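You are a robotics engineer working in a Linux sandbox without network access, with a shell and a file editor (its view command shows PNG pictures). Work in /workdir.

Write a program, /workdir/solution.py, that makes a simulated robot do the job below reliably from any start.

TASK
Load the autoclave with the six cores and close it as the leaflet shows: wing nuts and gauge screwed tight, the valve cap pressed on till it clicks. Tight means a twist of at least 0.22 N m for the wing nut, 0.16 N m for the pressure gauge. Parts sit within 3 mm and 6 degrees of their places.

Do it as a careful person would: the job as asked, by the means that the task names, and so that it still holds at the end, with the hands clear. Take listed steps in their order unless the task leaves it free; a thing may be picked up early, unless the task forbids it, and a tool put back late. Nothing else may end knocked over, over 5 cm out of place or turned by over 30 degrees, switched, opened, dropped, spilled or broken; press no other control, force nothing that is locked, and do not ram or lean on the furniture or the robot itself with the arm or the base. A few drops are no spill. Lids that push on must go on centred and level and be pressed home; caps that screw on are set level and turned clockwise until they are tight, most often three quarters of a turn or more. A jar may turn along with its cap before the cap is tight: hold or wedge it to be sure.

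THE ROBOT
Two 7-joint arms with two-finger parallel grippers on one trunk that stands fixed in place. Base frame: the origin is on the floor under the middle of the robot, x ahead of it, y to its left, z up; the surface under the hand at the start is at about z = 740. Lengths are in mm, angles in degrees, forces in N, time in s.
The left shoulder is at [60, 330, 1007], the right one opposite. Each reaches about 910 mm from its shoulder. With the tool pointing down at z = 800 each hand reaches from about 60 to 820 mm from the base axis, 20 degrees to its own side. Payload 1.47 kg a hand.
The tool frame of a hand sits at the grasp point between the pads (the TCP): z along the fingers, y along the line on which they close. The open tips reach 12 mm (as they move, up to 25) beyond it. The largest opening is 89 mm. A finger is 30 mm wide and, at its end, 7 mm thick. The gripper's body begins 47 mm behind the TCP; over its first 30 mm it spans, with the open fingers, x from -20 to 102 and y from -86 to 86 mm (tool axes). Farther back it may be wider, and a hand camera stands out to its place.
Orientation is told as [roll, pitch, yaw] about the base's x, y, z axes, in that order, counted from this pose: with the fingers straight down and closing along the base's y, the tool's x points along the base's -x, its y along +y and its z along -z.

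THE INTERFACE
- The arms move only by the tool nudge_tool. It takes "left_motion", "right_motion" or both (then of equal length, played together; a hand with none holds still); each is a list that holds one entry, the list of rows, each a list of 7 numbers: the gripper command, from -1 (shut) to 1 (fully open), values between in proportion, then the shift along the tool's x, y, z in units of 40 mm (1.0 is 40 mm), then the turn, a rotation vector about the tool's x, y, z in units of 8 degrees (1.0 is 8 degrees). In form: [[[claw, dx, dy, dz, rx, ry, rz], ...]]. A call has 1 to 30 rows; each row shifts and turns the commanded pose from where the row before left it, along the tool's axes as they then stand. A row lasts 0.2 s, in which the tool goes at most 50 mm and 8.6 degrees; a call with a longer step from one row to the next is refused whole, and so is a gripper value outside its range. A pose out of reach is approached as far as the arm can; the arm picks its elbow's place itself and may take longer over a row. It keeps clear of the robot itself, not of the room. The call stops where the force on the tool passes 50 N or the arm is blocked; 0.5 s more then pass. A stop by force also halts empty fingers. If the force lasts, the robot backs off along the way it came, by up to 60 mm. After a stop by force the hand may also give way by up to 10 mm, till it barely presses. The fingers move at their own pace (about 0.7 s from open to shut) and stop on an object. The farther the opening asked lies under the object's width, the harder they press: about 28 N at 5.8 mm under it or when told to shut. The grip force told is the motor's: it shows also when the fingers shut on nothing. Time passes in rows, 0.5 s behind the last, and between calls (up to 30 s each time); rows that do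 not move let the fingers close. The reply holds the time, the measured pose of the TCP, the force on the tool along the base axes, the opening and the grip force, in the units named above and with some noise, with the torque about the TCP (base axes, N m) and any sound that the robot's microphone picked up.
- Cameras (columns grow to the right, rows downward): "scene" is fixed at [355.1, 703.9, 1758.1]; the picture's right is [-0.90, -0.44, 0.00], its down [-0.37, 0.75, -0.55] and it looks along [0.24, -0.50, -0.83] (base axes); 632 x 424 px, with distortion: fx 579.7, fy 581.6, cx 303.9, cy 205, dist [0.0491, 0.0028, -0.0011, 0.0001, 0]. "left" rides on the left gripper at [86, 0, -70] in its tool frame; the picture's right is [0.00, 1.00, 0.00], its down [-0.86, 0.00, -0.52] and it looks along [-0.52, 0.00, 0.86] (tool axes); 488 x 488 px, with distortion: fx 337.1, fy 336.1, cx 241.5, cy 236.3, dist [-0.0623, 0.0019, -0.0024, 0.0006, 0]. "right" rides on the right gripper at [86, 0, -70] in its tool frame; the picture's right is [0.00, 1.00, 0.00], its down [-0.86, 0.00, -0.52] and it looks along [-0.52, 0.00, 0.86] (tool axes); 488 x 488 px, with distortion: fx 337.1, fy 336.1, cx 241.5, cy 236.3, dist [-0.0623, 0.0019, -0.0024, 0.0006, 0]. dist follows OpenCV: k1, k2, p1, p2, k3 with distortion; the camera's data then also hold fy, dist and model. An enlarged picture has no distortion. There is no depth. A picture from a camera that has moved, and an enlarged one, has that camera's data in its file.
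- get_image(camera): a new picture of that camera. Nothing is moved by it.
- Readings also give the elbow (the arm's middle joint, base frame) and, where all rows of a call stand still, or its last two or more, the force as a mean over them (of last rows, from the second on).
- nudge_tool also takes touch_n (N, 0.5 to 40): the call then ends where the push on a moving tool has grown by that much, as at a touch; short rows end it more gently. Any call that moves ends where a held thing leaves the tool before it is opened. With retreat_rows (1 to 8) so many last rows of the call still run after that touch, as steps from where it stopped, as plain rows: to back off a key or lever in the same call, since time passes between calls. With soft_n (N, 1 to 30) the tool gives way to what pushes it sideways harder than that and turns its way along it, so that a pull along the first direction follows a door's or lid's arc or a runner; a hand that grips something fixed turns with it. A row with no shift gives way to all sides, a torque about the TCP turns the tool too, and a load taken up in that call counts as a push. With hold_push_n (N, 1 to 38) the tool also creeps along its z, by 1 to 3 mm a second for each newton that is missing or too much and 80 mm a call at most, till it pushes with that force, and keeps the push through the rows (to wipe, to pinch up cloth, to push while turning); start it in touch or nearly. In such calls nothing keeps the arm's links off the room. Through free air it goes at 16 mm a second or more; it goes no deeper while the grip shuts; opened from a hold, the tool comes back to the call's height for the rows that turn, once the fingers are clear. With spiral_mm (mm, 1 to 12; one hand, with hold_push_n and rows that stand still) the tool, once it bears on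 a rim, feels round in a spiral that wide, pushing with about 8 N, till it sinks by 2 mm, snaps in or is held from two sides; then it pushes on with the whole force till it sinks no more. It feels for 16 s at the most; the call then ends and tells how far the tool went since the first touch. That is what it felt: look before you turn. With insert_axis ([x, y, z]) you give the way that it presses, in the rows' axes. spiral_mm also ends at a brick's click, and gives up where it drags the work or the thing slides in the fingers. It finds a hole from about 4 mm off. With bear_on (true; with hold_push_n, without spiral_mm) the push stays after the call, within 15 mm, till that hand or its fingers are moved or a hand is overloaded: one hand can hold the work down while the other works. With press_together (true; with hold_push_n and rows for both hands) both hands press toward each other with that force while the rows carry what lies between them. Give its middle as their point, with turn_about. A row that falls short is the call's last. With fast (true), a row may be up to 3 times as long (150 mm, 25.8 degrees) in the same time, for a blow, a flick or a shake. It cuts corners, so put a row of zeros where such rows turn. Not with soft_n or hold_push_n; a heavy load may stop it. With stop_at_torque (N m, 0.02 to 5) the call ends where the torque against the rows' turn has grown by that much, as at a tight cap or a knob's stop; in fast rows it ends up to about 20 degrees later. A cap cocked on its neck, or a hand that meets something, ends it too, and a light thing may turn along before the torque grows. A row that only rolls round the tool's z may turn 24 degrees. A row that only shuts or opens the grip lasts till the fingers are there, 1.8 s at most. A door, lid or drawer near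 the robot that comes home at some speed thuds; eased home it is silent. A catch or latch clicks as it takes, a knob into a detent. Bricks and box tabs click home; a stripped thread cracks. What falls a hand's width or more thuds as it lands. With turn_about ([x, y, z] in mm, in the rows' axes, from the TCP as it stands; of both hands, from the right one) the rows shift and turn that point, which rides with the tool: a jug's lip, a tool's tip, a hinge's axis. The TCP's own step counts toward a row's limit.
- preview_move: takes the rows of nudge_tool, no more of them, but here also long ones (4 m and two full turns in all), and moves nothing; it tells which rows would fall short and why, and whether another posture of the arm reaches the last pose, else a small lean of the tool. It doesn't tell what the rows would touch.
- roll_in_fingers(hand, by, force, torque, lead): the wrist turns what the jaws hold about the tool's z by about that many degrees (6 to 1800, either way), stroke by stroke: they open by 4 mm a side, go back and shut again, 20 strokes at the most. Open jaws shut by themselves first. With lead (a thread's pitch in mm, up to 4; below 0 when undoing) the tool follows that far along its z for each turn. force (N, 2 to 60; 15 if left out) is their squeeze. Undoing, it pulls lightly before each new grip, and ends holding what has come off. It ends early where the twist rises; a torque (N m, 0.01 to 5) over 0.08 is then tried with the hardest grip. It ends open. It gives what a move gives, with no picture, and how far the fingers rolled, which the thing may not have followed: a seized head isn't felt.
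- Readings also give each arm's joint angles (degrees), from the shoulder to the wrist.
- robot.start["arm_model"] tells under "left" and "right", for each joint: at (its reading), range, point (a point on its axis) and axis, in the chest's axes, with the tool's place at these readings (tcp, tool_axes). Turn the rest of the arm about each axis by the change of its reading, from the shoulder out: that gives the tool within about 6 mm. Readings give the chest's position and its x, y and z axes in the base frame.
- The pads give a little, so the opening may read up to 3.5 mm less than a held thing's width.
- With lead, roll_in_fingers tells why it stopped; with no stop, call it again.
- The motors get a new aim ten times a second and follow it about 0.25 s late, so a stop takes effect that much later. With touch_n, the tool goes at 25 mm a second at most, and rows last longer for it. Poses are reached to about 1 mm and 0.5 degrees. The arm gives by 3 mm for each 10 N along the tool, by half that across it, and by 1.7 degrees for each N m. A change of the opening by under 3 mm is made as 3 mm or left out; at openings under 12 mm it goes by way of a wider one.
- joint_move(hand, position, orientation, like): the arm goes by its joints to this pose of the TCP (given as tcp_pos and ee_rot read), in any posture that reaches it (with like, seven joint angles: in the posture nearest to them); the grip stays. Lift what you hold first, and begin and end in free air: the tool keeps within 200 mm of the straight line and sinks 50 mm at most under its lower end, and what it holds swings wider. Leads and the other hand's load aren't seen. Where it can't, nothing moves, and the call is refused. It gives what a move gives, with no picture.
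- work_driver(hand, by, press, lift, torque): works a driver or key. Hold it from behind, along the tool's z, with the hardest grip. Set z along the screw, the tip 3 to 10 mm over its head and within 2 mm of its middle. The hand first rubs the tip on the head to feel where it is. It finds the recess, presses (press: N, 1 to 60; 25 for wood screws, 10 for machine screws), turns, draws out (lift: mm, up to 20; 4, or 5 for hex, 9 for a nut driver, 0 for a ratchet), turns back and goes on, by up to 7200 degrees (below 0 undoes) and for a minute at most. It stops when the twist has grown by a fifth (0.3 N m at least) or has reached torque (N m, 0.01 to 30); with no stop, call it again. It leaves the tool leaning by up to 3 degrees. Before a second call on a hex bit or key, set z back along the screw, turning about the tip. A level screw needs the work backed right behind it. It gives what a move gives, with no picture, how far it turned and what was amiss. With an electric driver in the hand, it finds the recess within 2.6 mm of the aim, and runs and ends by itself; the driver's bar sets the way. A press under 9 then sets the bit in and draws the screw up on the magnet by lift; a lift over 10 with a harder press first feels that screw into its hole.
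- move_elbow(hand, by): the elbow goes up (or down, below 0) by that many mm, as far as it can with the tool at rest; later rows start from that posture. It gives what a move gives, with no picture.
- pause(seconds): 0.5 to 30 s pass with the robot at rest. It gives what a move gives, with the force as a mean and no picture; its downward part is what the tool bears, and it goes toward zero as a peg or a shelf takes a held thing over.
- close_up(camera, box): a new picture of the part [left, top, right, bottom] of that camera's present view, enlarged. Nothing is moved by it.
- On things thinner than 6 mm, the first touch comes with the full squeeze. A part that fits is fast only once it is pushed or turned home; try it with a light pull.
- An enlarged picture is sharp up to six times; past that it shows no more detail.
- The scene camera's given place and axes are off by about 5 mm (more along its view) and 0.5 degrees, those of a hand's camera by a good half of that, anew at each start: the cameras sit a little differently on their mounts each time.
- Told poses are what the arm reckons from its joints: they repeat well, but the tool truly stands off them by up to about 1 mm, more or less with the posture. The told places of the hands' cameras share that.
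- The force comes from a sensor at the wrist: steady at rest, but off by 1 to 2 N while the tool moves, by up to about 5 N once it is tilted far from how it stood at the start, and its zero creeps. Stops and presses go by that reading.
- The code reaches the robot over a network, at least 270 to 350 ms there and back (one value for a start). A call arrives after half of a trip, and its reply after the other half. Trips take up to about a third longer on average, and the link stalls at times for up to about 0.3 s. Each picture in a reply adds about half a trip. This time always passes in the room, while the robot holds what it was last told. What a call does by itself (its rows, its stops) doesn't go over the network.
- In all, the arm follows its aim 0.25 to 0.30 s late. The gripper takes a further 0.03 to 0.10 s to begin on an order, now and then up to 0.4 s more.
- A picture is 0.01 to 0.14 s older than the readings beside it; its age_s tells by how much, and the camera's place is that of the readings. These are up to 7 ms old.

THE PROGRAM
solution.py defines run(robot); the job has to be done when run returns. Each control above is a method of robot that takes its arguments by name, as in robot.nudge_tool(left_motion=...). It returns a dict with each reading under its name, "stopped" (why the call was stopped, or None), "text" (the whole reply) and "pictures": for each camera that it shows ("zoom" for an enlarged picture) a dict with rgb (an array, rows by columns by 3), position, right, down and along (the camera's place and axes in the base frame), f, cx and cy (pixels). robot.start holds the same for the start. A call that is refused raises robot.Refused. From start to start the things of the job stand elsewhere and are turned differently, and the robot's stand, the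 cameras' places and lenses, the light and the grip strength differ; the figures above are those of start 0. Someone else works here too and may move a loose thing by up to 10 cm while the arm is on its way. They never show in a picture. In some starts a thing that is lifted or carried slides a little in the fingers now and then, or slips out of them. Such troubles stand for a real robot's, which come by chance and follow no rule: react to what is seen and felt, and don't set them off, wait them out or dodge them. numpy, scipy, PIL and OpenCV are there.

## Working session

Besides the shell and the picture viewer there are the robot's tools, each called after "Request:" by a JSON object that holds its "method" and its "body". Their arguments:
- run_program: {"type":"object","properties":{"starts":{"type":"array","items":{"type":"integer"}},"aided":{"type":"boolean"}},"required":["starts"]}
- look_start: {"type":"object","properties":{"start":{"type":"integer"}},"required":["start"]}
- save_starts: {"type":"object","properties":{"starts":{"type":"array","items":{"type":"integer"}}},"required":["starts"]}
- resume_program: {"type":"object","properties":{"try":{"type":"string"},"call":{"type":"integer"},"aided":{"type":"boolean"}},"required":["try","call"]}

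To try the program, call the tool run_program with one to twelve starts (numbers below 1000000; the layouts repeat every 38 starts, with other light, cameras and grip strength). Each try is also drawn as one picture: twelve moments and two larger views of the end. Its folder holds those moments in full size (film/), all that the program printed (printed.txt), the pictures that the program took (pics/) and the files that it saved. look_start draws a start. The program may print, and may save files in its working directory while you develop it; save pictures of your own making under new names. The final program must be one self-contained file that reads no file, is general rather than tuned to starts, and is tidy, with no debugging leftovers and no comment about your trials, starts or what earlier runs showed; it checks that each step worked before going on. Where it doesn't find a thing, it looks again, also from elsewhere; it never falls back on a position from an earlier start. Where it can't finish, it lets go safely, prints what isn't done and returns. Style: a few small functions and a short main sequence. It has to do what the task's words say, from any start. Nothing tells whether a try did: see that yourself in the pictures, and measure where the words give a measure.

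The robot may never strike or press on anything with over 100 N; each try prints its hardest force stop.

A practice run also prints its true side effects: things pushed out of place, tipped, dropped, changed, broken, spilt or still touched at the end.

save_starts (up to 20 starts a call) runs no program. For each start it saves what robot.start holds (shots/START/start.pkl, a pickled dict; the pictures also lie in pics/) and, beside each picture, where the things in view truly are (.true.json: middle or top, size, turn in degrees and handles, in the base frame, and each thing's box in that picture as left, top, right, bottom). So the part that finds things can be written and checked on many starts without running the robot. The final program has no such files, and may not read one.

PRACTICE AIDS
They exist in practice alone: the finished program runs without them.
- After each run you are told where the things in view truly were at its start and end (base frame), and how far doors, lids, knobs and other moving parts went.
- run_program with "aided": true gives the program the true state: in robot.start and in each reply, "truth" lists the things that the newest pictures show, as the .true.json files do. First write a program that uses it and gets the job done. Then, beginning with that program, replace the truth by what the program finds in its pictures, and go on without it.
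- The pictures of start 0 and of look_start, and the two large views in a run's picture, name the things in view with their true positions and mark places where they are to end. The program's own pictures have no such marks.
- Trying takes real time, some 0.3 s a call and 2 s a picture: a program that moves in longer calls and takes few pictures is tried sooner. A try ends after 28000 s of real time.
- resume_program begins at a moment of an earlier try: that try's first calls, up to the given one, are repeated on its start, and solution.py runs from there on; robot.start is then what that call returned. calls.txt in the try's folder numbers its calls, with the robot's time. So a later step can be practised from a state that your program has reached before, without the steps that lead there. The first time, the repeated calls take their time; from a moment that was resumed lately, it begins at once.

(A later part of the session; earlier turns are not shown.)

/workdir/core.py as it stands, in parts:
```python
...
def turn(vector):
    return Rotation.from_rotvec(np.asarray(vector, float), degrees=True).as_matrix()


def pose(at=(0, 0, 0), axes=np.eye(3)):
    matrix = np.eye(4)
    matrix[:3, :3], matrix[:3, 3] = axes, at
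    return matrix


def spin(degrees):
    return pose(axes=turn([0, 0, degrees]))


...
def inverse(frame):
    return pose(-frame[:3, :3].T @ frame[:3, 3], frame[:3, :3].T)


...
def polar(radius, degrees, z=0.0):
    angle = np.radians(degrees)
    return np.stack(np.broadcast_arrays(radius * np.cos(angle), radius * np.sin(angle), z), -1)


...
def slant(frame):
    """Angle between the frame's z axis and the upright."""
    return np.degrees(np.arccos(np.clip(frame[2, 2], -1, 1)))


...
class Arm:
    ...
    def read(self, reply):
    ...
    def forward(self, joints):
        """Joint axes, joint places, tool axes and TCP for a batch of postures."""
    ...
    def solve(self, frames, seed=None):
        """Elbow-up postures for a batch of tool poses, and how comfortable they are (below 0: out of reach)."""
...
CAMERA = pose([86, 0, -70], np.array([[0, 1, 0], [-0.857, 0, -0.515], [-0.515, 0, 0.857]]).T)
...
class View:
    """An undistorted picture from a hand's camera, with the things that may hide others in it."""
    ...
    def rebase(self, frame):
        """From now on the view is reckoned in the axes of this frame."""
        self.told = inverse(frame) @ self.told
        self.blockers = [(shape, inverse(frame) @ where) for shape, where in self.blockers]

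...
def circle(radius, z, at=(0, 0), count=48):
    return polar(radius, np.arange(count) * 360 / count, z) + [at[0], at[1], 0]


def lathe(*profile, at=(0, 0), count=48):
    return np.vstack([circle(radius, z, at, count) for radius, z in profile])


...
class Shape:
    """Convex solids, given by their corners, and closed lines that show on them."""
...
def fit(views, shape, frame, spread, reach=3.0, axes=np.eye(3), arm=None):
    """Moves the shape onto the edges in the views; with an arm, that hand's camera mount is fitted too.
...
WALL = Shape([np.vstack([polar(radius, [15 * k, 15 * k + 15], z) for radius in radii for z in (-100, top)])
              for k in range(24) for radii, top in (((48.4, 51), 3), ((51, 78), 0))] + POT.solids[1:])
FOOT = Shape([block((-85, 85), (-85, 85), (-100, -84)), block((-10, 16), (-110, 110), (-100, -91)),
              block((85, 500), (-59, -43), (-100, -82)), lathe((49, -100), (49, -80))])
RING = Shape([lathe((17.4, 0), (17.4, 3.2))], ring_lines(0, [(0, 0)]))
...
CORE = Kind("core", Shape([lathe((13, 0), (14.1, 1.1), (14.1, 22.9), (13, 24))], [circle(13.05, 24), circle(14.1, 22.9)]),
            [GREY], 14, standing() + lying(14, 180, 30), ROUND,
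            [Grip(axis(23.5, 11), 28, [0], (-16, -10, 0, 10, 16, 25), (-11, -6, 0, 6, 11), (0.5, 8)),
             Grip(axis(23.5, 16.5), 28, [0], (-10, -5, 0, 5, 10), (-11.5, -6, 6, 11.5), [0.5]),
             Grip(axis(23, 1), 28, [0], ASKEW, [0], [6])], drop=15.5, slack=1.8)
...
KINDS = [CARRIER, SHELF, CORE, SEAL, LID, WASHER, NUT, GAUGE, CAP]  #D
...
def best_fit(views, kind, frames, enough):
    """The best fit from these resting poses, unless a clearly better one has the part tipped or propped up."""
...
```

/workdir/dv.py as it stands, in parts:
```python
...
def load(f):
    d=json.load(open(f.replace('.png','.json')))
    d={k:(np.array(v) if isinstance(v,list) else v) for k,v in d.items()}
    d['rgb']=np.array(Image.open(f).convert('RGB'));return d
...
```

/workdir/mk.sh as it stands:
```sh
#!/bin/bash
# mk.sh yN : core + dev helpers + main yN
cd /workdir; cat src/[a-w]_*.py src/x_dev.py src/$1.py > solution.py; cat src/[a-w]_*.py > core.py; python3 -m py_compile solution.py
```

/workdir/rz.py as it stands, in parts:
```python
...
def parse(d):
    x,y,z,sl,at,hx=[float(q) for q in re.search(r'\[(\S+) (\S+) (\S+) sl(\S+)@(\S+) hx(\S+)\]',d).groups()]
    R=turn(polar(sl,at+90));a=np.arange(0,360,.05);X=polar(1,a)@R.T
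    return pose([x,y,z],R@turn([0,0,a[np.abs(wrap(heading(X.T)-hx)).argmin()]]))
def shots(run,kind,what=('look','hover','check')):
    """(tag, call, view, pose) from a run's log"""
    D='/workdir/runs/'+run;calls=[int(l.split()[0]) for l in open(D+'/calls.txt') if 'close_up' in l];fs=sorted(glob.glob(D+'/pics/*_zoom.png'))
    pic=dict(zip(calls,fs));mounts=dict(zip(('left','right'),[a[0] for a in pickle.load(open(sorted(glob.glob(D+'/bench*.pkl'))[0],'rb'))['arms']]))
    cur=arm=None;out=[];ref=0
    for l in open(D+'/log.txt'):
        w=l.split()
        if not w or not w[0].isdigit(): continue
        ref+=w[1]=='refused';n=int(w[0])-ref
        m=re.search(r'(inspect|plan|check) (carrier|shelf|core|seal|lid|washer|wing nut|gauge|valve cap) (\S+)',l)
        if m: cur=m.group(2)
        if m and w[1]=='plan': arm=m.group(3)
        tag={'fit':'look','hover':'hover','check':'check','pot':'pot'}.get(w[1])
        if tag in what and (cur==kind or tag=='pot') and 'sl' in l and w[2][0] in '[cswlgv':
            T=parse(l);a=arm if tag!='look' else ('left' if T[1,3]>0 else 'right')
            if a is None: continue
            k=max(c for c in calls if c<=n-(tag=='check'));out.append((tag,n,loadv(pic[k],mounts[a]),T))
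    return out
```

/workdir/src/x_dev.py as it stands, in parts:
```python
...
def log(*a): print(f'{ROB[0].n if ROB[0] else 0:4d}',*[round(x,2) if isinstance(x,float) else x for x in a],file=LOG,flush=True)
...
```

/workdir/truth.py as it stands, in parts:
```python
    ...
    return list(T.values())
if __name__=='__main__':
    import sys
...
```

```bash
cd /workdir; cat dv.py; ls runs/041_start40/pics | sed -n '20,30p'; cat runs/041_start40/pics/$(ls runs/041_start40/pics | grep json | sed -n 40p); echo; grep -E "^ *(15[0-5]) " runs/041_start40/log.txt | cut -c1-150;  sed -n '148,157p' runs/041_start40/calls.txt
```

```text
import json,numpy as np,cv2
from PIL import Image
np.set_printoptions(precision=2,suppress=True,linewidth=160)
def load(f):
    d=json.load(open(f.replace('.png','.json')))
    d={k:(np.array(v) if isinstance(v,list) else v) for k,v in d.items()}
    d['rgb']=np.array(Image.open(f).convert('RGB'));return d
def ray(p,u,v):
    d=p['along']+p['right']*(u-p['cx'])/p['f']+p['down']*(v-p['cy'])/p.get('fy',p['f']);return d/np.linalg.norm(d)
def tri(*obs):
    A=0;b=0
    for p,u,v in obs:
        d=ray(p,u,v);M=np.eye(3)-np.outer(d,d);A=A+M;b=b+M@p['position']
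    X=np.linalg.solve(A,b);return X,[round(float(np.linalg.norm(np.cross(X-p['position'],ray(p,u,v)))),2) for p,u,v in obs]
def onz(p,u,v,z):
    d=ray(p,u,v);return p['position']+d*(z-p['position'][2])/d[2]
028_zoom.png
032_zoom.json
032_zoom.png
035_zoom.json
035_zoom.png
039_zoom.json
039_zoom.png
043_zoom.json
043_zoom.png
047_zoom.json
047_zoom.png
{"position": [528.9, -596.2, 918.7], "right": [-0.9834, -0.1815, -0.0024], "down": [-0.1495, 0.8022, 0.578], "along": [-0.103, 0.5689, -0.816], "f": 1043.1, "cx": 267.5, "cy": 288.4, "age_s": 0.016}
 151   pot [497.4 11.2 840.0 sl0.0@140 hx-0.3] 0.95
 155   pot [497.7 11.2 840.2 sl0.1@119 hx-0.2] 0.89
 155     level [28.8 -0.4 -75.2 sl0.3@-162 hx2.9] 0.54 loose [0.66, 0.67, 0.73, 0.63, 0.55, 0.63, 0.64, 0.66, 0.74, 0.63, 0.56, 0.57]
 155   check core [25.4 -1.6 -75.8 sl9.5@21 hx2.8] seat [28.9 -0.3 -76.0 sl0.0@0 hx0.0] 0.74
 155     empty 0.64
 155   tray [0.8 -0.3 -80.0 sl0.0@0 hx0.0] -> [0.7 -0.3 -80.0 sl0.1@132 hx0.1] 0.92 core in tray [24.69 -1.34  4.21]
148 251.4 s nudge_tool
149 252.5 s nudge_tool
150 252.9 s close_up
151 253.4 s close_up
152 256.2 s nudge_tool
153 257.4 s nudge_tool
154 257.8 s close_up
155 258.3 s close_up
156 264.6 s nudge_tool
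157 265.7 s nudge_tool
```

```bash
cd /workdir; ./mk.sh y9; cat > t8.py <<'EOF'
# offline: all core checks of the runs, with measures of "the ring is empty"
from core import *
import glob,pickle,re,sys
from dv import load
from multiprocessing import Pool
np.set_printoptions(precision=2,suppress=True,linewidth=180)
def P(s):
    m=re.search(r'\[(\S+) (\S+) (\S+) sl(\S+)@(\S+) hx(\S+)\]',s);x,y,z,sl,at,hx=map(float,m.groups())
    return pose([x,y,z],turn(polar(sl,at+90)))@spin(hx)
class A: pass
def cases():
    for run in sorted(glob.glob('runs/03[5-8]*')+glob.glob('runs/04*')):
        L=open(run+'/log.txt').read().split('\n');pots=[];arm='right'
        for i,l in enumerate(L):
            w=l.split()
            if len(w)<3: continue
            if w[1]=='pot' and w[2][0]=='[': pots.append((int(w[0]),P(l)))
            m=re.search(r'(plan \S+|coaxed) (left|right)',l)
            if m: arm=m[2]
            if w[1:3]==['check','core']:
                yield run,int(w[0]),pots[-2:],arm,P(l),P(l[l.index('seat'):]),any('EMPTY' in x for x in L[i+1:i+4])
def views_of(c):
    run,n,pots,arm,frame,seat,empty=c
    B=sorted((int(re.search(r'bench(\d+)',f)[1]),f) for f in glob.glob(run+'/bench*.pkl'))
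    B=[f for k,f in B if k<n]
    if not B: return
    D=pickle.load(open(B[-1],'rb'));views=[]
    for k,pot in pots:
        f=glob.glob(f'{run}/pics/{k-1:03d}_zoom.png')
        if not f: return
        p=load(f[0]);a=A();a.mount,a.tint=D['arms'][arm=='right'][:2];a.width=89
        a.pose=pose(p['position'],np.column_stack([p['right'],p['down'],p['along']]))@inverse(CAMERA)
        v=View(p,a,[(WALL,pot),(FOOT,pot)]+[({k.name:k for k in KINDS}[nm].shape,pot@fr) for nm,fr in D['fitted']]);v.rebase(pot);views.append(v)
    return views
TOP=Shape([lathe((14.1,22.9),(13,24))],[circle(13.05,24)])
def one(c):
    views=views_of(c)
    if not views: return
    run,n,pots,arm,frame,seat,empty=c
    frame,share=best_fit(views,CORE,[seat],0.9)
    sp=(1,1,.1,.1,.1,.1)
    al=fit(views,RING,seat,sp,2)[1]
    top=fit(views,TOP,frame,(.3,.3,.3,.5,.5,.1),1)[1]
    top1=[fit([v],TOP,frame,(.3,.3,.3,.5,.5,.1),1)[1] for v in views]
    for v in views: v.blockers.append((CORE.shape,frame))
    vis=fit(views,RING,seat,sp,2)[1]
    return f"{'EMPTY' if empty else 'full '} {run[5:]:12s} {n:4d} dz {frame[2,3]-seat[2,3]:5.1f} sl {slant(frame):4.1f} share {share:.2f} ring {al:.2f} vis {vis:.2f} top {top:.2f} {np.array(top1)}"
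import core;core.log=lambda *a:None;core.desc=lambda *a:None
if __name__=='__main__':
    with Pool(4) as p: print('\n'.join(sorted(r for r in p.map(one,list(cases())) if r)))
EOF
nproc; time python3 t8.py 2>&1 | tail -100
```

```text
2
full  035_start1    253 dz  12.9 sl 18.2 share 0.91 ring 0.77 vis 0.90 top 0.90 [0.9 0. ]
full  036_start39   208 dz   0.0 sl  0.1 share 0.00 ring 0.00 vis 0.00 top 0.00 [0. 0.]
full  036_start39   339 dz  -6.1 sl 26.3 share 0.55 ring 0.41 vis 0.48 top 0.53 [0.48 0.65]
full  037_start77   532 dz  -9.6 sl 14.1 share 0.66 ring 0.59 vis 0.55 top 0.61 [0.61 0.67]
full  041_start40   325 dz   7.7 sl 15.1 share 0.90 ring 0.96 vis 0.98 top 0.89 [0.89 0.  ]
real	0m4.429s
user	0m7.612s
sys	0m0.456s
```

```bash
cd /workdir; ls runs/041_start40/pics | grep png | tr '\n' ' ' | sed 's/_zoom.png//g'; echo; grep close_up runs/041_start40/calls.txt | awk '{printf "%s ",$1}' | cut -c1-900; grep -c close_up runs/041_start40/calls.txt; ls runs/041_start40/pics | grep -c png
```

```text
000_left.png 000_right.png 000_scene.png 005 009 012 016 019 024 028 032 035 039 043 047 052 056 060 065 070 074 079 084 087 092 096 099 1004 1005 1015 1016 1019 1020 103 1067 1071 1074 1086 1097 1103 1106 1115 1116 1127 1128 1133 1134 114 115 1179 1182 1185 1233 1234 1238 1239 1243 1246 1251 1274 1275 1278 1279 1283 1287 128 1291 129 1302 1312 1315 1318 1326 1327 1336 1337 133 1340 1341 134 138 142 146 1547 1550 1553 155 1562 1563 156 1573 1574 1577 1578 1613 1616 1619 1628 1629 1639 1640 1643 1644 180 181 184 185 208 209 213 214 217 220 224 227 238 239 246 247 252 253 259 260 275 276 279 280 283 286 290 299 300 315 316 320 321 324 327 330 341 342 364 365 368 369 372 376 379 387 388 393 394 397 398 403 404 410 411 421 422 425 426 429 432 436 445 446 457 458 461 462 467 471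 477 485 486 497 498 502 503 506 509 514 518 523 526 529 532 535 538 541 544 548 551 556 559 562 565 568 572 576 579 582 585 589 592 595 603 604 615 616 619 620 623 626 629 639 640 649 650 653 654 659 662 666 675 676 686 687 690 691 694 698 701 709 710 723 724 727 728 731 735 738 747 748 761 762 765 766 769 773 776 785 786 799 800 803 804 807 810 814 823 824 836 837 840 841 844 848 854 863 875 879 882 892 906 910 915 923 924 935 936 939 940 987 990 995 
4 7 10 13 16 20 23 26 29 32 35 38 42 46 49 53 57 60 64 68 71 75 78 81 84 93 94 104 105 109 110 113 117 120 128 129 150 151 154 155 175 176 179 180 183 186 189 192 202 203 209 210 215 216 222 223 236 237 240 241 244 247 250 259 260 274 275 278 279 282 285 288 298 299 320 321 324 325 328 331 334 342 343 347 348 351 352 357 358 364 365 374 375 378 379 382 385 388 397 398 408 409 412 413 418 422 427 435 436 447 448 451 452 455 458 463 467 471 474 477 480 483 486 489 492 495 498 503 506 509 512 515 519 522 525 528 531 535 538 541 549 550 560 561 564 565 568 571 574 583 584 593 594 597 598 603 606 609 618 619 629 630 633 634 637 640 643 651 652 665 666 669 670 673 676 679 688 689 702 703 706 707 710 713 716 725 726 739 740 743 744 747 750 753 762 763 775 776 779 780 783 787 792 801 813 817 820 829 843 847 852 860 861 871 872 875 876 922 925 930 938 939 949 950 953 954 1000 1004 1007 1018 1029 
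284
287
```

```bash
cd /workdir; python3 - <<'EOF'
s=open('t8.py').read()
s=s.replace("""        f=glob.glob(f'{run}/pics/{k-1:03d}_zoom.png')
        if not f: return
        p=load(f[0])""","""        calls=[int(l.split()[0]) for l in open(run+'/calls.txt') if 'close_up' in l]
        f=sorted(glob.glob(f'{run}/pics/*_zoom.png'),key=lambda x:int(x.split('/')[-1].split('_')[0]))
        if len(f)!=len(calls) or k-1 not in calls: return
        p=load(f[calls.index(k-1)])""")
open('t8.py','w').write(s)
EOF
time python3 t8.py 2>&1 | tail -100
```

```text
EMPTY 038_start3    313 dz  -9.7 sl  0.0 share 0.54 ring 0.90 vis 0.98 top 0.47 [0.43 0.46]
EMPTY 038_start4    124 dz  -2.5 sl  0.0 share 0.60 ring 1.00 vis 1.00 top 0.53 [0.53 0.5 ]
EMPTY 038_start4    173 dz  -7.0 sl 24.0 share 0.63 ring 0.97 vis 0.98 top 0.55 [0.6  0.52]
EMPTY 038_start4    316 dz  -8.4 sl  0.0 share 0.52 ring 0.94 vis 0.98 top 0.45 [0.43 0.52]
full  035_start1    203 dz  -0.7 sl  0.1 share 0.81 ring 0.71 vis 0.91 top 0.85 [0.88 0.81]
full  035_start1    253 dz  -0.4 sl  0.1 share 0.94 ring 0.37 vis 0.49 top 0.94 [0.92 0.94]
full  035_start1    264 dz   0.0 sl  0.1 share 0.92 ring 0.34 vis 0.49 top 0.92 [0.92 0.93]
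full  035_start1    275 dz  -0.0 sl  0.1 share 0.91 ring 0.36 vis 0.52 top 0.92 [0.93 0.92]
full  035_start1    286 dz  -0.2 sl  0.1 share 0.94 ring 0.36 vis 0.51 top 0.94 [0.92 0.97]
full  035_start1    297 dz  -0.1 sl  0.1 share 0.92 ring 0.34 vis 0.48 top 0.93 [0.91 0.95]
full  035_start1    352 dz  -0.1 sl  0.1 share 0.91 ring 0.52 vis 0.75 top 0.92 [0.98 0.84]
full  035_start6    166 dz   1.7 sl  9.8 share 0.90 ring 0.64 vis 0.92 top 0.89 [0.9 0.9]
full  035_start6    177 dz   2.0 sl  9.8 share 0.92 ring 0.64 vis 0.86 top 0.93 [0.93 0.9 ]
full  035_start6    188 dz   1.5 sl  9.8 share 0.90 ring 0.62 vis 0.93 top 0.90 [0.92 0.9 ]
full  035_start6    199 dz   1.7 sl  9.8 share 0.93 ring 0.65 vis 0.94 top 0.94 [0.96 0.92]
full  035_start6    211 dz   2.2 sl  9.7 share 0.90 ring 0.64 vis 0.86 top 0.93 [0.93 0.88]
full  036_start39   163 dz  -0.2 sl  0.1 share 0.88 ring 0.59 vis 0.93 top 0.89 [0.92 0.84]
full  036_start39   208 dz   2.1 sl 10.0 share 0.94 ring 0.47 vis 0.86 top 0.95 [0.95 0.95]
full  036_start39   222 dz   2.3 sl  9.9 share 0.95 ring 0.46 vis 0.85 top 0.93 [0.94 0.92]
full  036_start39   237 dz   2.1 sl  9.8 share 0.95 ring 0.45 vis 0.85 top 0.96 [0.97 0.96]
full  036_start39   252 dz   2.3 sl  9.8 share 0.94 ring 0.44 vis 0.81 top 0.96 [0.95 0.95]
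full  036_start39   266 dz   2.0 sl  9.8 share 0.94 ring 0.46 vis 0.84 top 0.96 [0.97 0.97]
full  036_start39   281 dz  -0.0 sl  0.1 share 0.92 ring 0.52 vis 0.75 top 0.92 [0.92 0.94]
full  036_start39   292 dz  -0.1 sl  0.1 share 0.93 ring 0.51 vis 0.78 top 0.92 [0.92 0.91]
full  036_start39   339 dz   0.1 sl  0.1 share 0.96 ring 0.52 vis 0.93 top 0.93 [0.96 0.94]
full  036_start44   168 dz  -4.7 sl  0.0 share 0.55 ring 0.99 vis 1.00 top 0.51 [0.53 0.52]
full  036_start44   186 dz  -5.1 sl  0.0 share 0.55 ring 0.99 vis 1.00 top 0.51 [0.52 0.48]
full  036_start44   204 dz  -4.7 sl  0.0 share 0.54 ring 1.00 vis 1.00 top 0.48 [0.52 0.41]
full  036_start44   225 dz  -3.3 sl  0.0 share 0.56 ring 0.98 vis 0.99 top 0.52 [0.54 0.46]
full  037_start44   136 dz  -4.8 sl  0.0 share 0.56 ring 0.99 vis 1.00 top 0.49 [0.51 0.48]
full  037_start44   185 dz   0.0 sl  0.2 share 0.81 ring 0.68 vis 0.93 top 0.82 [0.82 0.86]
full  037_start44   232 dz  -0.1 sl  0.0 share 0.88 ring 0.50 vis 0.77 top 0.92 [0.9  0.95]
full  037_start44   281 dz  -0.4 sl  0.1 share 0.90 ring 0.58 vis 0.85 top 0.90 [0.9  0.91]
full  037_start77   162 dz  -1.0 sl  0.0 share 0.62 ring 0.74 vis 0.96 top 0.57 [0.59 0.57]
full  037_start77   327 dz   0.4 sl  0.2 share 0.82 ring 0.71 vis 0.93 top 0.82 [0.95 0.73]
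full  037_start77   377 dz   2.5 sl 11.9 share 0.92 ring 0.45 vis 0.94 top 0.92 [0.97 0.87]
full  037_start77   391 dz   2.7 sl 11.1 share 0.92 ring 0.45 vis 0.93 top 0.90 [0.97 0.86]
full  037_start77   405 dz   2.3 sl 10.8 share 0.92 ring 0.46 vis 0.93 top 0.90 [0.96 0.83]
full  037_start77   420 dz   2.2 sl 10.3 share 0.92 ring 0.47 vis 0.89 top 0.91 [0.95 0.86]
full  037_start77   435 dz   2.2 sl 10.2 share 0.94 ring 0.49 vis 0.91 top 0.94 [0.97 0.9 ]
full  037_start77   451 dz   2.0 sl  9.7 share 0.93 ring 0.49 vis 0.88 top 0.95 [0.97 0.9 ]
full  037_start77   466 dz   1.4 sl  6.5 share 0.95 ring 0.54 vis 0.89 top 0.92 [0.97 0.89]
full  037_start77   477 dz   1.4 sl  6.5 share 0.95 ring 0.56 vis 0.91 top 0.95 [0.97 0.94]
full  037_start77   492 dz   0.0 sl  0.2 share 0.94 ring 0.57 vis 0.90 top 0.93 [0.91 0.93]
full  037_start77   532 dz  -0.2 sl  0.0 share 0.93 ring 0.52 vis 0.79 top 0.94 [0.92 0.94]
full  038_start3    171 dz  -0.3 sl  0.0 share 0.88 ring 0.74 vis 0.91 top 0.89 [0.88 0.87]
full  038_start3    224 dz  -0.0 sl  0.0 share 0.88 ring 0.60 vis 0.74 top 0.88 [0.88 0.9 ]
full  038_start3    260 dz  -0.1 sl  0.1 share 0.92 ring 0.63 vis 0.93 top 0.93 [0.94 0.92]
full  038_start3    347 dz   0.8 sl  0.1 share 0.80 ring 0.52 vis 0.78 top 0.80 [0.8  0.83]
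full  038_start3    387 dz   1.2 sl  0.1 share 0.80 ring 0.54 vis 0.82 top 0.84 [0.83 0.85]
full  038_start3    422 dz   1.0 sl  0.1 share 0.76 ring 0.49 vis 0.68 top 0.79 [0.86 0.76]
full  038_start4    165 dz  -0.8 sl  0.0 share 0.89 ring 0.70 vis 0.90 top 0.88 [0.87 0.9 ]
full  038_start4    216 dz   0.1 sl  0.1 share 0.92 ring 0.51 vis 0.77 top 0.91 [0.89 0.9 ]
full  038_start4    257 dz   0.1 sl  0.1 share 0.97 ring 0.53 vis 0.76 top 0.96 [0.98 0.93]
full  038_start4    352 dz   0.5 sl  0.1 share 0.81 ring 0.56 vis 0.97 top 0.88 [0.88 0.87]
full  038_start4    389 dz   1.0 sl  0.1 share 0.90 ring 0.44 vis 0.85 top 0.95 [0.91 0.97]
full  038_start4    424 dz   1.0 sl  0.1 share 0.87 ring 0.52 vis 0.78 top 0.88 [0.9  0.86]
full  040_start2    159 dz   0.3 sl  0.0 share 0.65 ring 0.74 vis 0.92 top 0.62 [0.65 0.59]
full  040_start2    349 dz  -9.6 sl  0.1 share 0.53 ring 0.96 vis 0.99 top 0.46 [0.44 0.47]
full  040_start2    379 dz  -9.1 sl  0.1 share 0.53 ring 0.96 vis 0.98 top 0.48 [0.47 0.53]
full  040_start2    420 dz   0.1 sl  0.1 share 0.84 ring 0.50 vis 0.68 top 0.78 [0.75 0.85]
full  040_start2    458 dz   0.1 sl  0.1 share 0.94 ring 0.51 vis 0.72 top 0.94 [0.95 0.95]
full  040_start2    525 dz   0.9 sl  0.2 share 0.79 ring 0.55 vis 0.87 top 0.81 [0.74 0.85]
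full  040_start2    560 dz   1.4 sl  0.1 share 0.77 ring 0.55 vis 0.85 top 0.83 [0.81 0.84]
full  040_start2    676 dz   1.0 sl  0.3 share 0.80 ring 0.59 vis 0.83 top 0.85 [0.84 0.85]
full  040_start7    147 dz  -0.1 sl  0.1 share 0.86 ring 0.69 vis 0.91 top 0.86 [0.88 0.82]
full  040_start7    191 dz  -0.1 sl  3.7 share 0.79 ring 0.58 vis 0.80 top 0.88 [0.86 0.92]
full  040_start7    218 dz   0.1 sl  0.1 share 0.92 ring 0.44 vis 0.53 top 0.94 [0.98 0.92]
full  040_start7    266 dz   0.2 sl  0.1 share 0.91 ring 0.48 vis 0.84 top 0.93 [0.97 0.9 ]
full  040_start7    354 dz   1.0 sl  0.1 share 0.80 ring 0.47 vis 0.80 top 0.81 [0.78 0.83]
full  040_start7    383 dz  -7.8 sl  0.0 share 0.50 ring 0.83 vis 0.91 top 0.43 [0.49 0.39]
full  040_start7    425 dz   0.4 sl  0.2 share 0.74 ring 0.48 vis 0.71 top 0.92 [0.98 0.87]
full  040_start7    464 dz   1.0 sl  0.0 share 0.75 ring 0.45 vis 0.75 top 0.79 [0.79 0.79]
full  041_start12   156 dz  -0.2 sl  0.1 share 0.91 ring 0.69 vis 0.88 top 0.91 [0.94 0.88]
full  041_start12   197 dz   0.1 sl  0.0 share 0.87 ring 0.61 vis 0.86 top 0.89 [0.91 0.94]
full  041_start12   237 dz  -0.1 sl  0.0 share 0.90 ring 0.45 vis 0.79 top 0.93 [0.95 0.9 ]
full  041_start12   304 dz  -8.6 sl  0.0 share 0.49 ring 0.85 vis 0.94 top 0.42 [0.45 0.45]
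full  041_start12   341 dz   1.0 sl  0.2 share 0.92 ring 0.57 vis 0.71 top 0.89 [0.94 0.83]
full  041_start12   388 dz   0.5 sl  5.0 share 0.76 ring 0.53 vis 0.92 top 0.80 [0.74 0.83]
full  041_start12   425 dz   0.9 sl  0.1 share 0.85 ring 0.46 vis 0.65 top 0.87 [0.87 0.88]
full  041_start19   154 dz   1.0 sl  0.2 share 0.77 ring 0.73 vis 0.94 top 0.82 [0.9  0.84]
full  041_start19   194 dz   0.2 sl  0.1 share 0.94 ring 0.54 vis 0.90 top 0.91 [0.91 0.94]
full  041_start19   236 dz   0.1 sl  0.1 share 0.91 ring 0.53 vis 0.79 top 0.90 [0.94 0.88]
full  041_start19   306 dz   1.0 sl  0.0 share 0.83 ring 0.48 vis 0.75 top 0.84 [0.83 0.86]
full  041_start19   341 dz   1.4 sl  0.1 share 0.74 ring 0.45 vis 0.86 top 0.78 [0.76 0.8 ]
full  041_start19   375 dz   1.1 sl  0.0 share 0.79 ring 0.45 vis 0.67 top 0.80 [0.79 0.79]
full  041_start40   155 dz   0.4 sl  9.5 share 0.74 ring 0.73 vis 0.92 top 0.76 [0.74 0.78]
full  041_start40   180 dz   1.4 sl 10.6 share 0.65 ring 0.78 vis 0.95 top 0.59 [0.54 0.65]
full  041_start40   241 dz   1.2 sl  0.2 share 0.59 ring 0.56 vis 0.73 top 0.56 [0.52 0.61]
full  041_start40   279 dz  -0.9 sl  0.0 share 0.81 ring 0.63 vis 0.86 top 0.90 [0.87 0.92]
full  041_start40   325 dz   0.0 sl  0.1 share 0.93 ring 0.53 vis 0.77 top 0.93 [0.94 0.89]
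full  041_start40   413 dz   1.1 sl  0.1 share 0.76 ring 0.51 vis 0.86 top 0.79 [0.76 0.82]
full  041_start40   452 dz   1.2 sl  0.1 share 0.79 ring 0.51 vis 0.88 top 0.82 [0.83 0.83]
full  041_start40   565 dz   1.2 sl  0.1 share 0.84 ring 0.48 vis 0.68 top 0.85 [0.86 0.86]
full  041_start9    156 dz  -0.2 sl  0.0 share 0.87 ring 0.69 vis 0.92 top 0.86 [0.93 0.81]
full  041_start9    207 dz   0.1 sl  0.0 share 0.90 ring 0.57 vis 0.91 top 0.87 [0.81 0.92]
full  041_start9    247 dz  -0.1 sl  0.1 share 0.91 ring 0.48 vis 0.73 top 0.93 [0.95 0.91]
full  041_start9    337 dz   0.8 sl  0.1 share 0.80 ring 0.48 vis 0.83 top 0.80 [0.79 0.85]
full  041_start9    372 dz   1.0 sl  0.1 share 0.76 ring 0.49 vis 0.81 top 0.78 [0.79 0.79]
full  041_start9    407 dz   0.9 sl  0.0 share 0.76 ring 0.46 vis 0.71 top 0.78 [0.79 0.79]
real	1m22.896s
user	2m42.077s
sys	0m0.833s
```

```bash
cd /workdir; cat > t9.py <<'EOF'
from core import *
import pickle,re,glob
np.set_printoptions(precision=1,suppress=True,linewidth=180)
class R: pass
for run in ('041_start19','041_start40','041_start9'):
    s=int(run.split('start')[1])%38
    r=R();r.start=pickle.load(open(f'shots/{s}/start.pkl','rb'))
    for l in open(f'runs/{run}/log.txt'):
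        m=re.search(r'BLOCKED \[([^]]*)\] (left|right) \[(\S+) (\S+) (\S+) ',l)
        if m:
            a=Arm(r,m[2]);j=np.array(m[1].split(),float);ax,pts,rot,tcp=a.forward(j[None])
            sol=a.solve(pose(tcp[0],rot[0]))
            print(run,j,tcp[0]-np.array(m.groups()[2:],float),np.linalg.norm(pts[0,5]-pts[0,1]),sol[0][0],sol[1])
EOF
python3 t9.py; cat t6.py | head -60
```

```text
041_start19 [ 20.7  66.5  17.1  17.5  -7.2  94.5 101.7] [-0.3 -0.1 -0.2] 648.1041084927613 [23.3 60.4  0.1 28.2  8.5 89.7 98.5] [-9.6]
041_start19 [ 20.2  61.2  16.8  20.4  -6.5  96.6 100.6] [-0.3  0.1  0.3] 648.66812507479 [23.3 58.2  0.1 25.2  8.3 94.5 97.5] [-17.]
041_start19 [19.5 52.1 12.8 30.7 -2.3 95.3 98.9] [0.1 0.7 0. ] 647.3352537841354 [23.3 51.8  0.1 30.6  7.9 95.5 96.2] [-3.6]
041_start19 [ 21.3  55.2  11.2  20.9  -2.1 102.2  97.7] [-0.2  0.3  0.8] 648.7226684867028 [ 23.5  53.    0.1  24.6   7.3 100.6  95.6] [-18.5]
041_start19 [ 21.1  51.6  11.   21.1  -1.8 105.5  96.6] [ 0.3  0.7 -0.3] 648.7414076845985 [ 23.4  49.6   0.1  24.4   7.2 104.1  94.6] [-19.1]
041_start40 [-161.3  -48.8  160.7   53.2 -175.5  -94.8  147.3] [-0.   0.6 -0.1] 626.4503094711652 [ 10.8  12.   -0.1 101.4  -8.1  82.7 -23.3] [59.9]
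041_start40 [ 46.3  73.3  25.4  22.5 -28.8  77.7 -88.3] [-0.4 -0.1 -0.1] 648.8350374574725 [ 51.1  70.1  -0.1  26.7  -3.8  74.3 -92.8] [-13.2]
041_start40 [ 47.7  83.9  -2.5  -3.2   3.1  90.5 -92.9] [-0.3  0.1 -0.2] 632.1919703588105 [ 47.9  55.6   0.   49.    0.6  66.6 -93.1] [42.5]
041_start9 [ -9.3  28.2  43.2  94.7 -21.4  65.1  91.1] [ 0.3 -0.8  0.1] 526.5953314252479 [25.9 21.9 -0.  95.4 -0.5 62.2 77.7] [60.]
041_start9 [ 27.8  17.1  30.1 115.2 -24.   49.4 -93.3] [-0.3  0.2 -0.2] 451.1564350669454 [  56.1   14.8   -0.2  115.8  -13.    47.  -100.9] [49.1]
"""planner coverage with random poses: t6.py kind count"""
import sys,time,pickle,core
from core import *
LOGS=[]
core.log=lambda *a:LOGS.append(a)
def desc(T): return f"[{T[0,3]:.0f} {T[1,3]:.0f} {T[2,3]:.0f} sl{slant(T):.0f}@{heading(T[:3,2]):.0f} hx{heading(T[:3,0]):.0f}]"
core.desc=desc
class Rb: start=pickle.load(open('shots/0/start.pkl','rb'));Refused=Exception
name,count=sys.argv[1],int(sys.argv[2]);rng=np.random.default_rng(int(sys.argv[3]) if len(sys.argv)>3 else 0)
RIM=name=='rim';name='gauge' if RIM else name;CP={'capl':lying(11)[0],'capu':lying(26,tip=(180,0,0))[0],'corel':lying(14)[0]}.get(name);name={'capl':'cap','capu':'cap','corel':'low'}.get(name,name);ROLL=name=='rolled';name='nut' if ROLL else name
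def stage(name):
    F=[(CARRIER,pose(-80*UP))];k=rng.integers(3)
    if name=='carrier': return CARRIER,[],pose(-80*UP)@CARRIER.turns
    if name=='low': return CORE,F+[(CORE,pose(r-76*UP)) for r in RINGS[:k]],pose(RINGS[k]-76*UP)@ANY_TURN
    if name=='shelf': return SHELF,F,pose(-46*UP)@SHELF.turns
    F+=[(SHELF,pose(-46*UP))]
    if name=='high': return CORE,F+[(CORE,pose(r-43*UP)) for r in RINGS[:k]],pose(RINGS[k]-43*UP)@ANY_TURN
    if name=='seal': return SEAL,F,SEAL.turns
    F=[(SEAL,pose())]
    if name=='lid': return LID,F,pose(8*UP)@spin(-90)@LID.turns
    F+=[(LID,pose(8*UP)@spin(-90))];k=rng.integers(4)
    F+=[(WASHER,pose(s+14*UP)) for s in STUDS]
    if name=='nut': return NUT,F+[(NUT,pose(s+19*UP)@spin(rng.uniform(0,180))) for s in STUDS[:k]],pose(STUDS[k]+26.5*UP)@ANY_TURN
    F+=[(NUT,pose(s+19*UP)@spin(rng.uniform(0,180))) for s in STUDS]
    if name=='gauge': return GAUGE,F,pose(44.5*UP)@ANY_TURN
    F+=[(GAUGE,pose(40*UP)@spin(rng.uniform(0,180)))]
    return CAP,F,pose(polar(36,-90,20.5))@ANY_TURN
for i in range(count):
    b=Bench(Rb);b.ground[:]=TABLE;b.pot=pose([rng.choice([497,547,597,647]),rng.choice([-91,-41,9,59,109]),840])
    kind,F,seats=stage(name);b.fitted=[(k.shape,f) for k,f in F];side=1 if name in('carrier','low','high','shelf','seal') else -1
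    R=cv2.distanceTransform(np.uint8(heights(b.things())==TABLE),cv2.DIST_L2,5)
    while True:
        p=np.array([b.pot[0,3]+rng.uniform(-215,230),b.pot[1,3]+side*rng.uniform(-90,480),TABLE])
        if under(R,p)>kind.shape.radius*(.8 if kind.shape.radius>40 else 1)+4 and np.linalg.norm((p-b.nearest(p).shoulder)[:2])<860: break
    rest=(lying(8)[0]@spin(rng.choice([-18.8,18.8])*ROLL) if kind is NUT else lying(11)[0] if kind is GAUGE else np.eye(4));rest=lying(10,tip=(0,71,0))[0] if RIM else rest if CP is None else CP;rest=spin(rng.uniform(0,360))@rest
    fr=pose([*(p-apply(rest,kind.shape.middle))[:2],TABLE])@rest;t=time.time();out=[]
    for hop in range(6):
        ch=plan(b,kind,fr,S:=b.pot@seats)
        if ch is None:
            core.glide=lambda *a:None;core.lower=lambda *a:9
            drag(b,kind,fr);L=LOGS[-1];out.append('RAKE %s %s'%(L[2],L[3][0]))
            if not np.isfinite(L[2]): out.append('FAIL');break
            a,c=np.zeros(3),L[5];fr=pose((c-a)*.75)@spin(0)@fr;out[-1]+=f' {c-a} {L[4]}';continue
        arm,grip,tool,part,goals=ch
        c,goal,rise=landing([b.relief(m) for m in (2,5)],arm,grip,inverse(tool)@part,goals,kind.drop if goals is S else 3)
        h=inverse(part)@tool
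        out.append(f"{arm.name[0]} g{kind.grips.index(grip)} c{LOGS[-1][4]:.1f} t{180-slant(tool):.0f}/{180-slant(goal@h):.0f} r{rise:.0f}"+(f" d{24-apply(h,[0,0,tip_reach(28)])[2]:.0f}" if kind is CORE else ""))
        if goals is S: break
        fr=goal;b.relays+=1
        if kind is NUT: fr=fr@spin(18.8) if slant(fr)>45 else pose([*fr[:2,3],TABLE])@spin(heading(fr[:3,0]));out[-1]+=' LIE' if slant(fr)>45 else ' UP%.0f'%slant(goal)
    else: out.append('LOOP')
    print(b.pot[:2,3],p[:2].round(),round(np.linalg.norm((p-b.nearest(p).shoulder)[:2])),' | '.join(out),f'{time.time()-t:.0f}s',flush=True)
```

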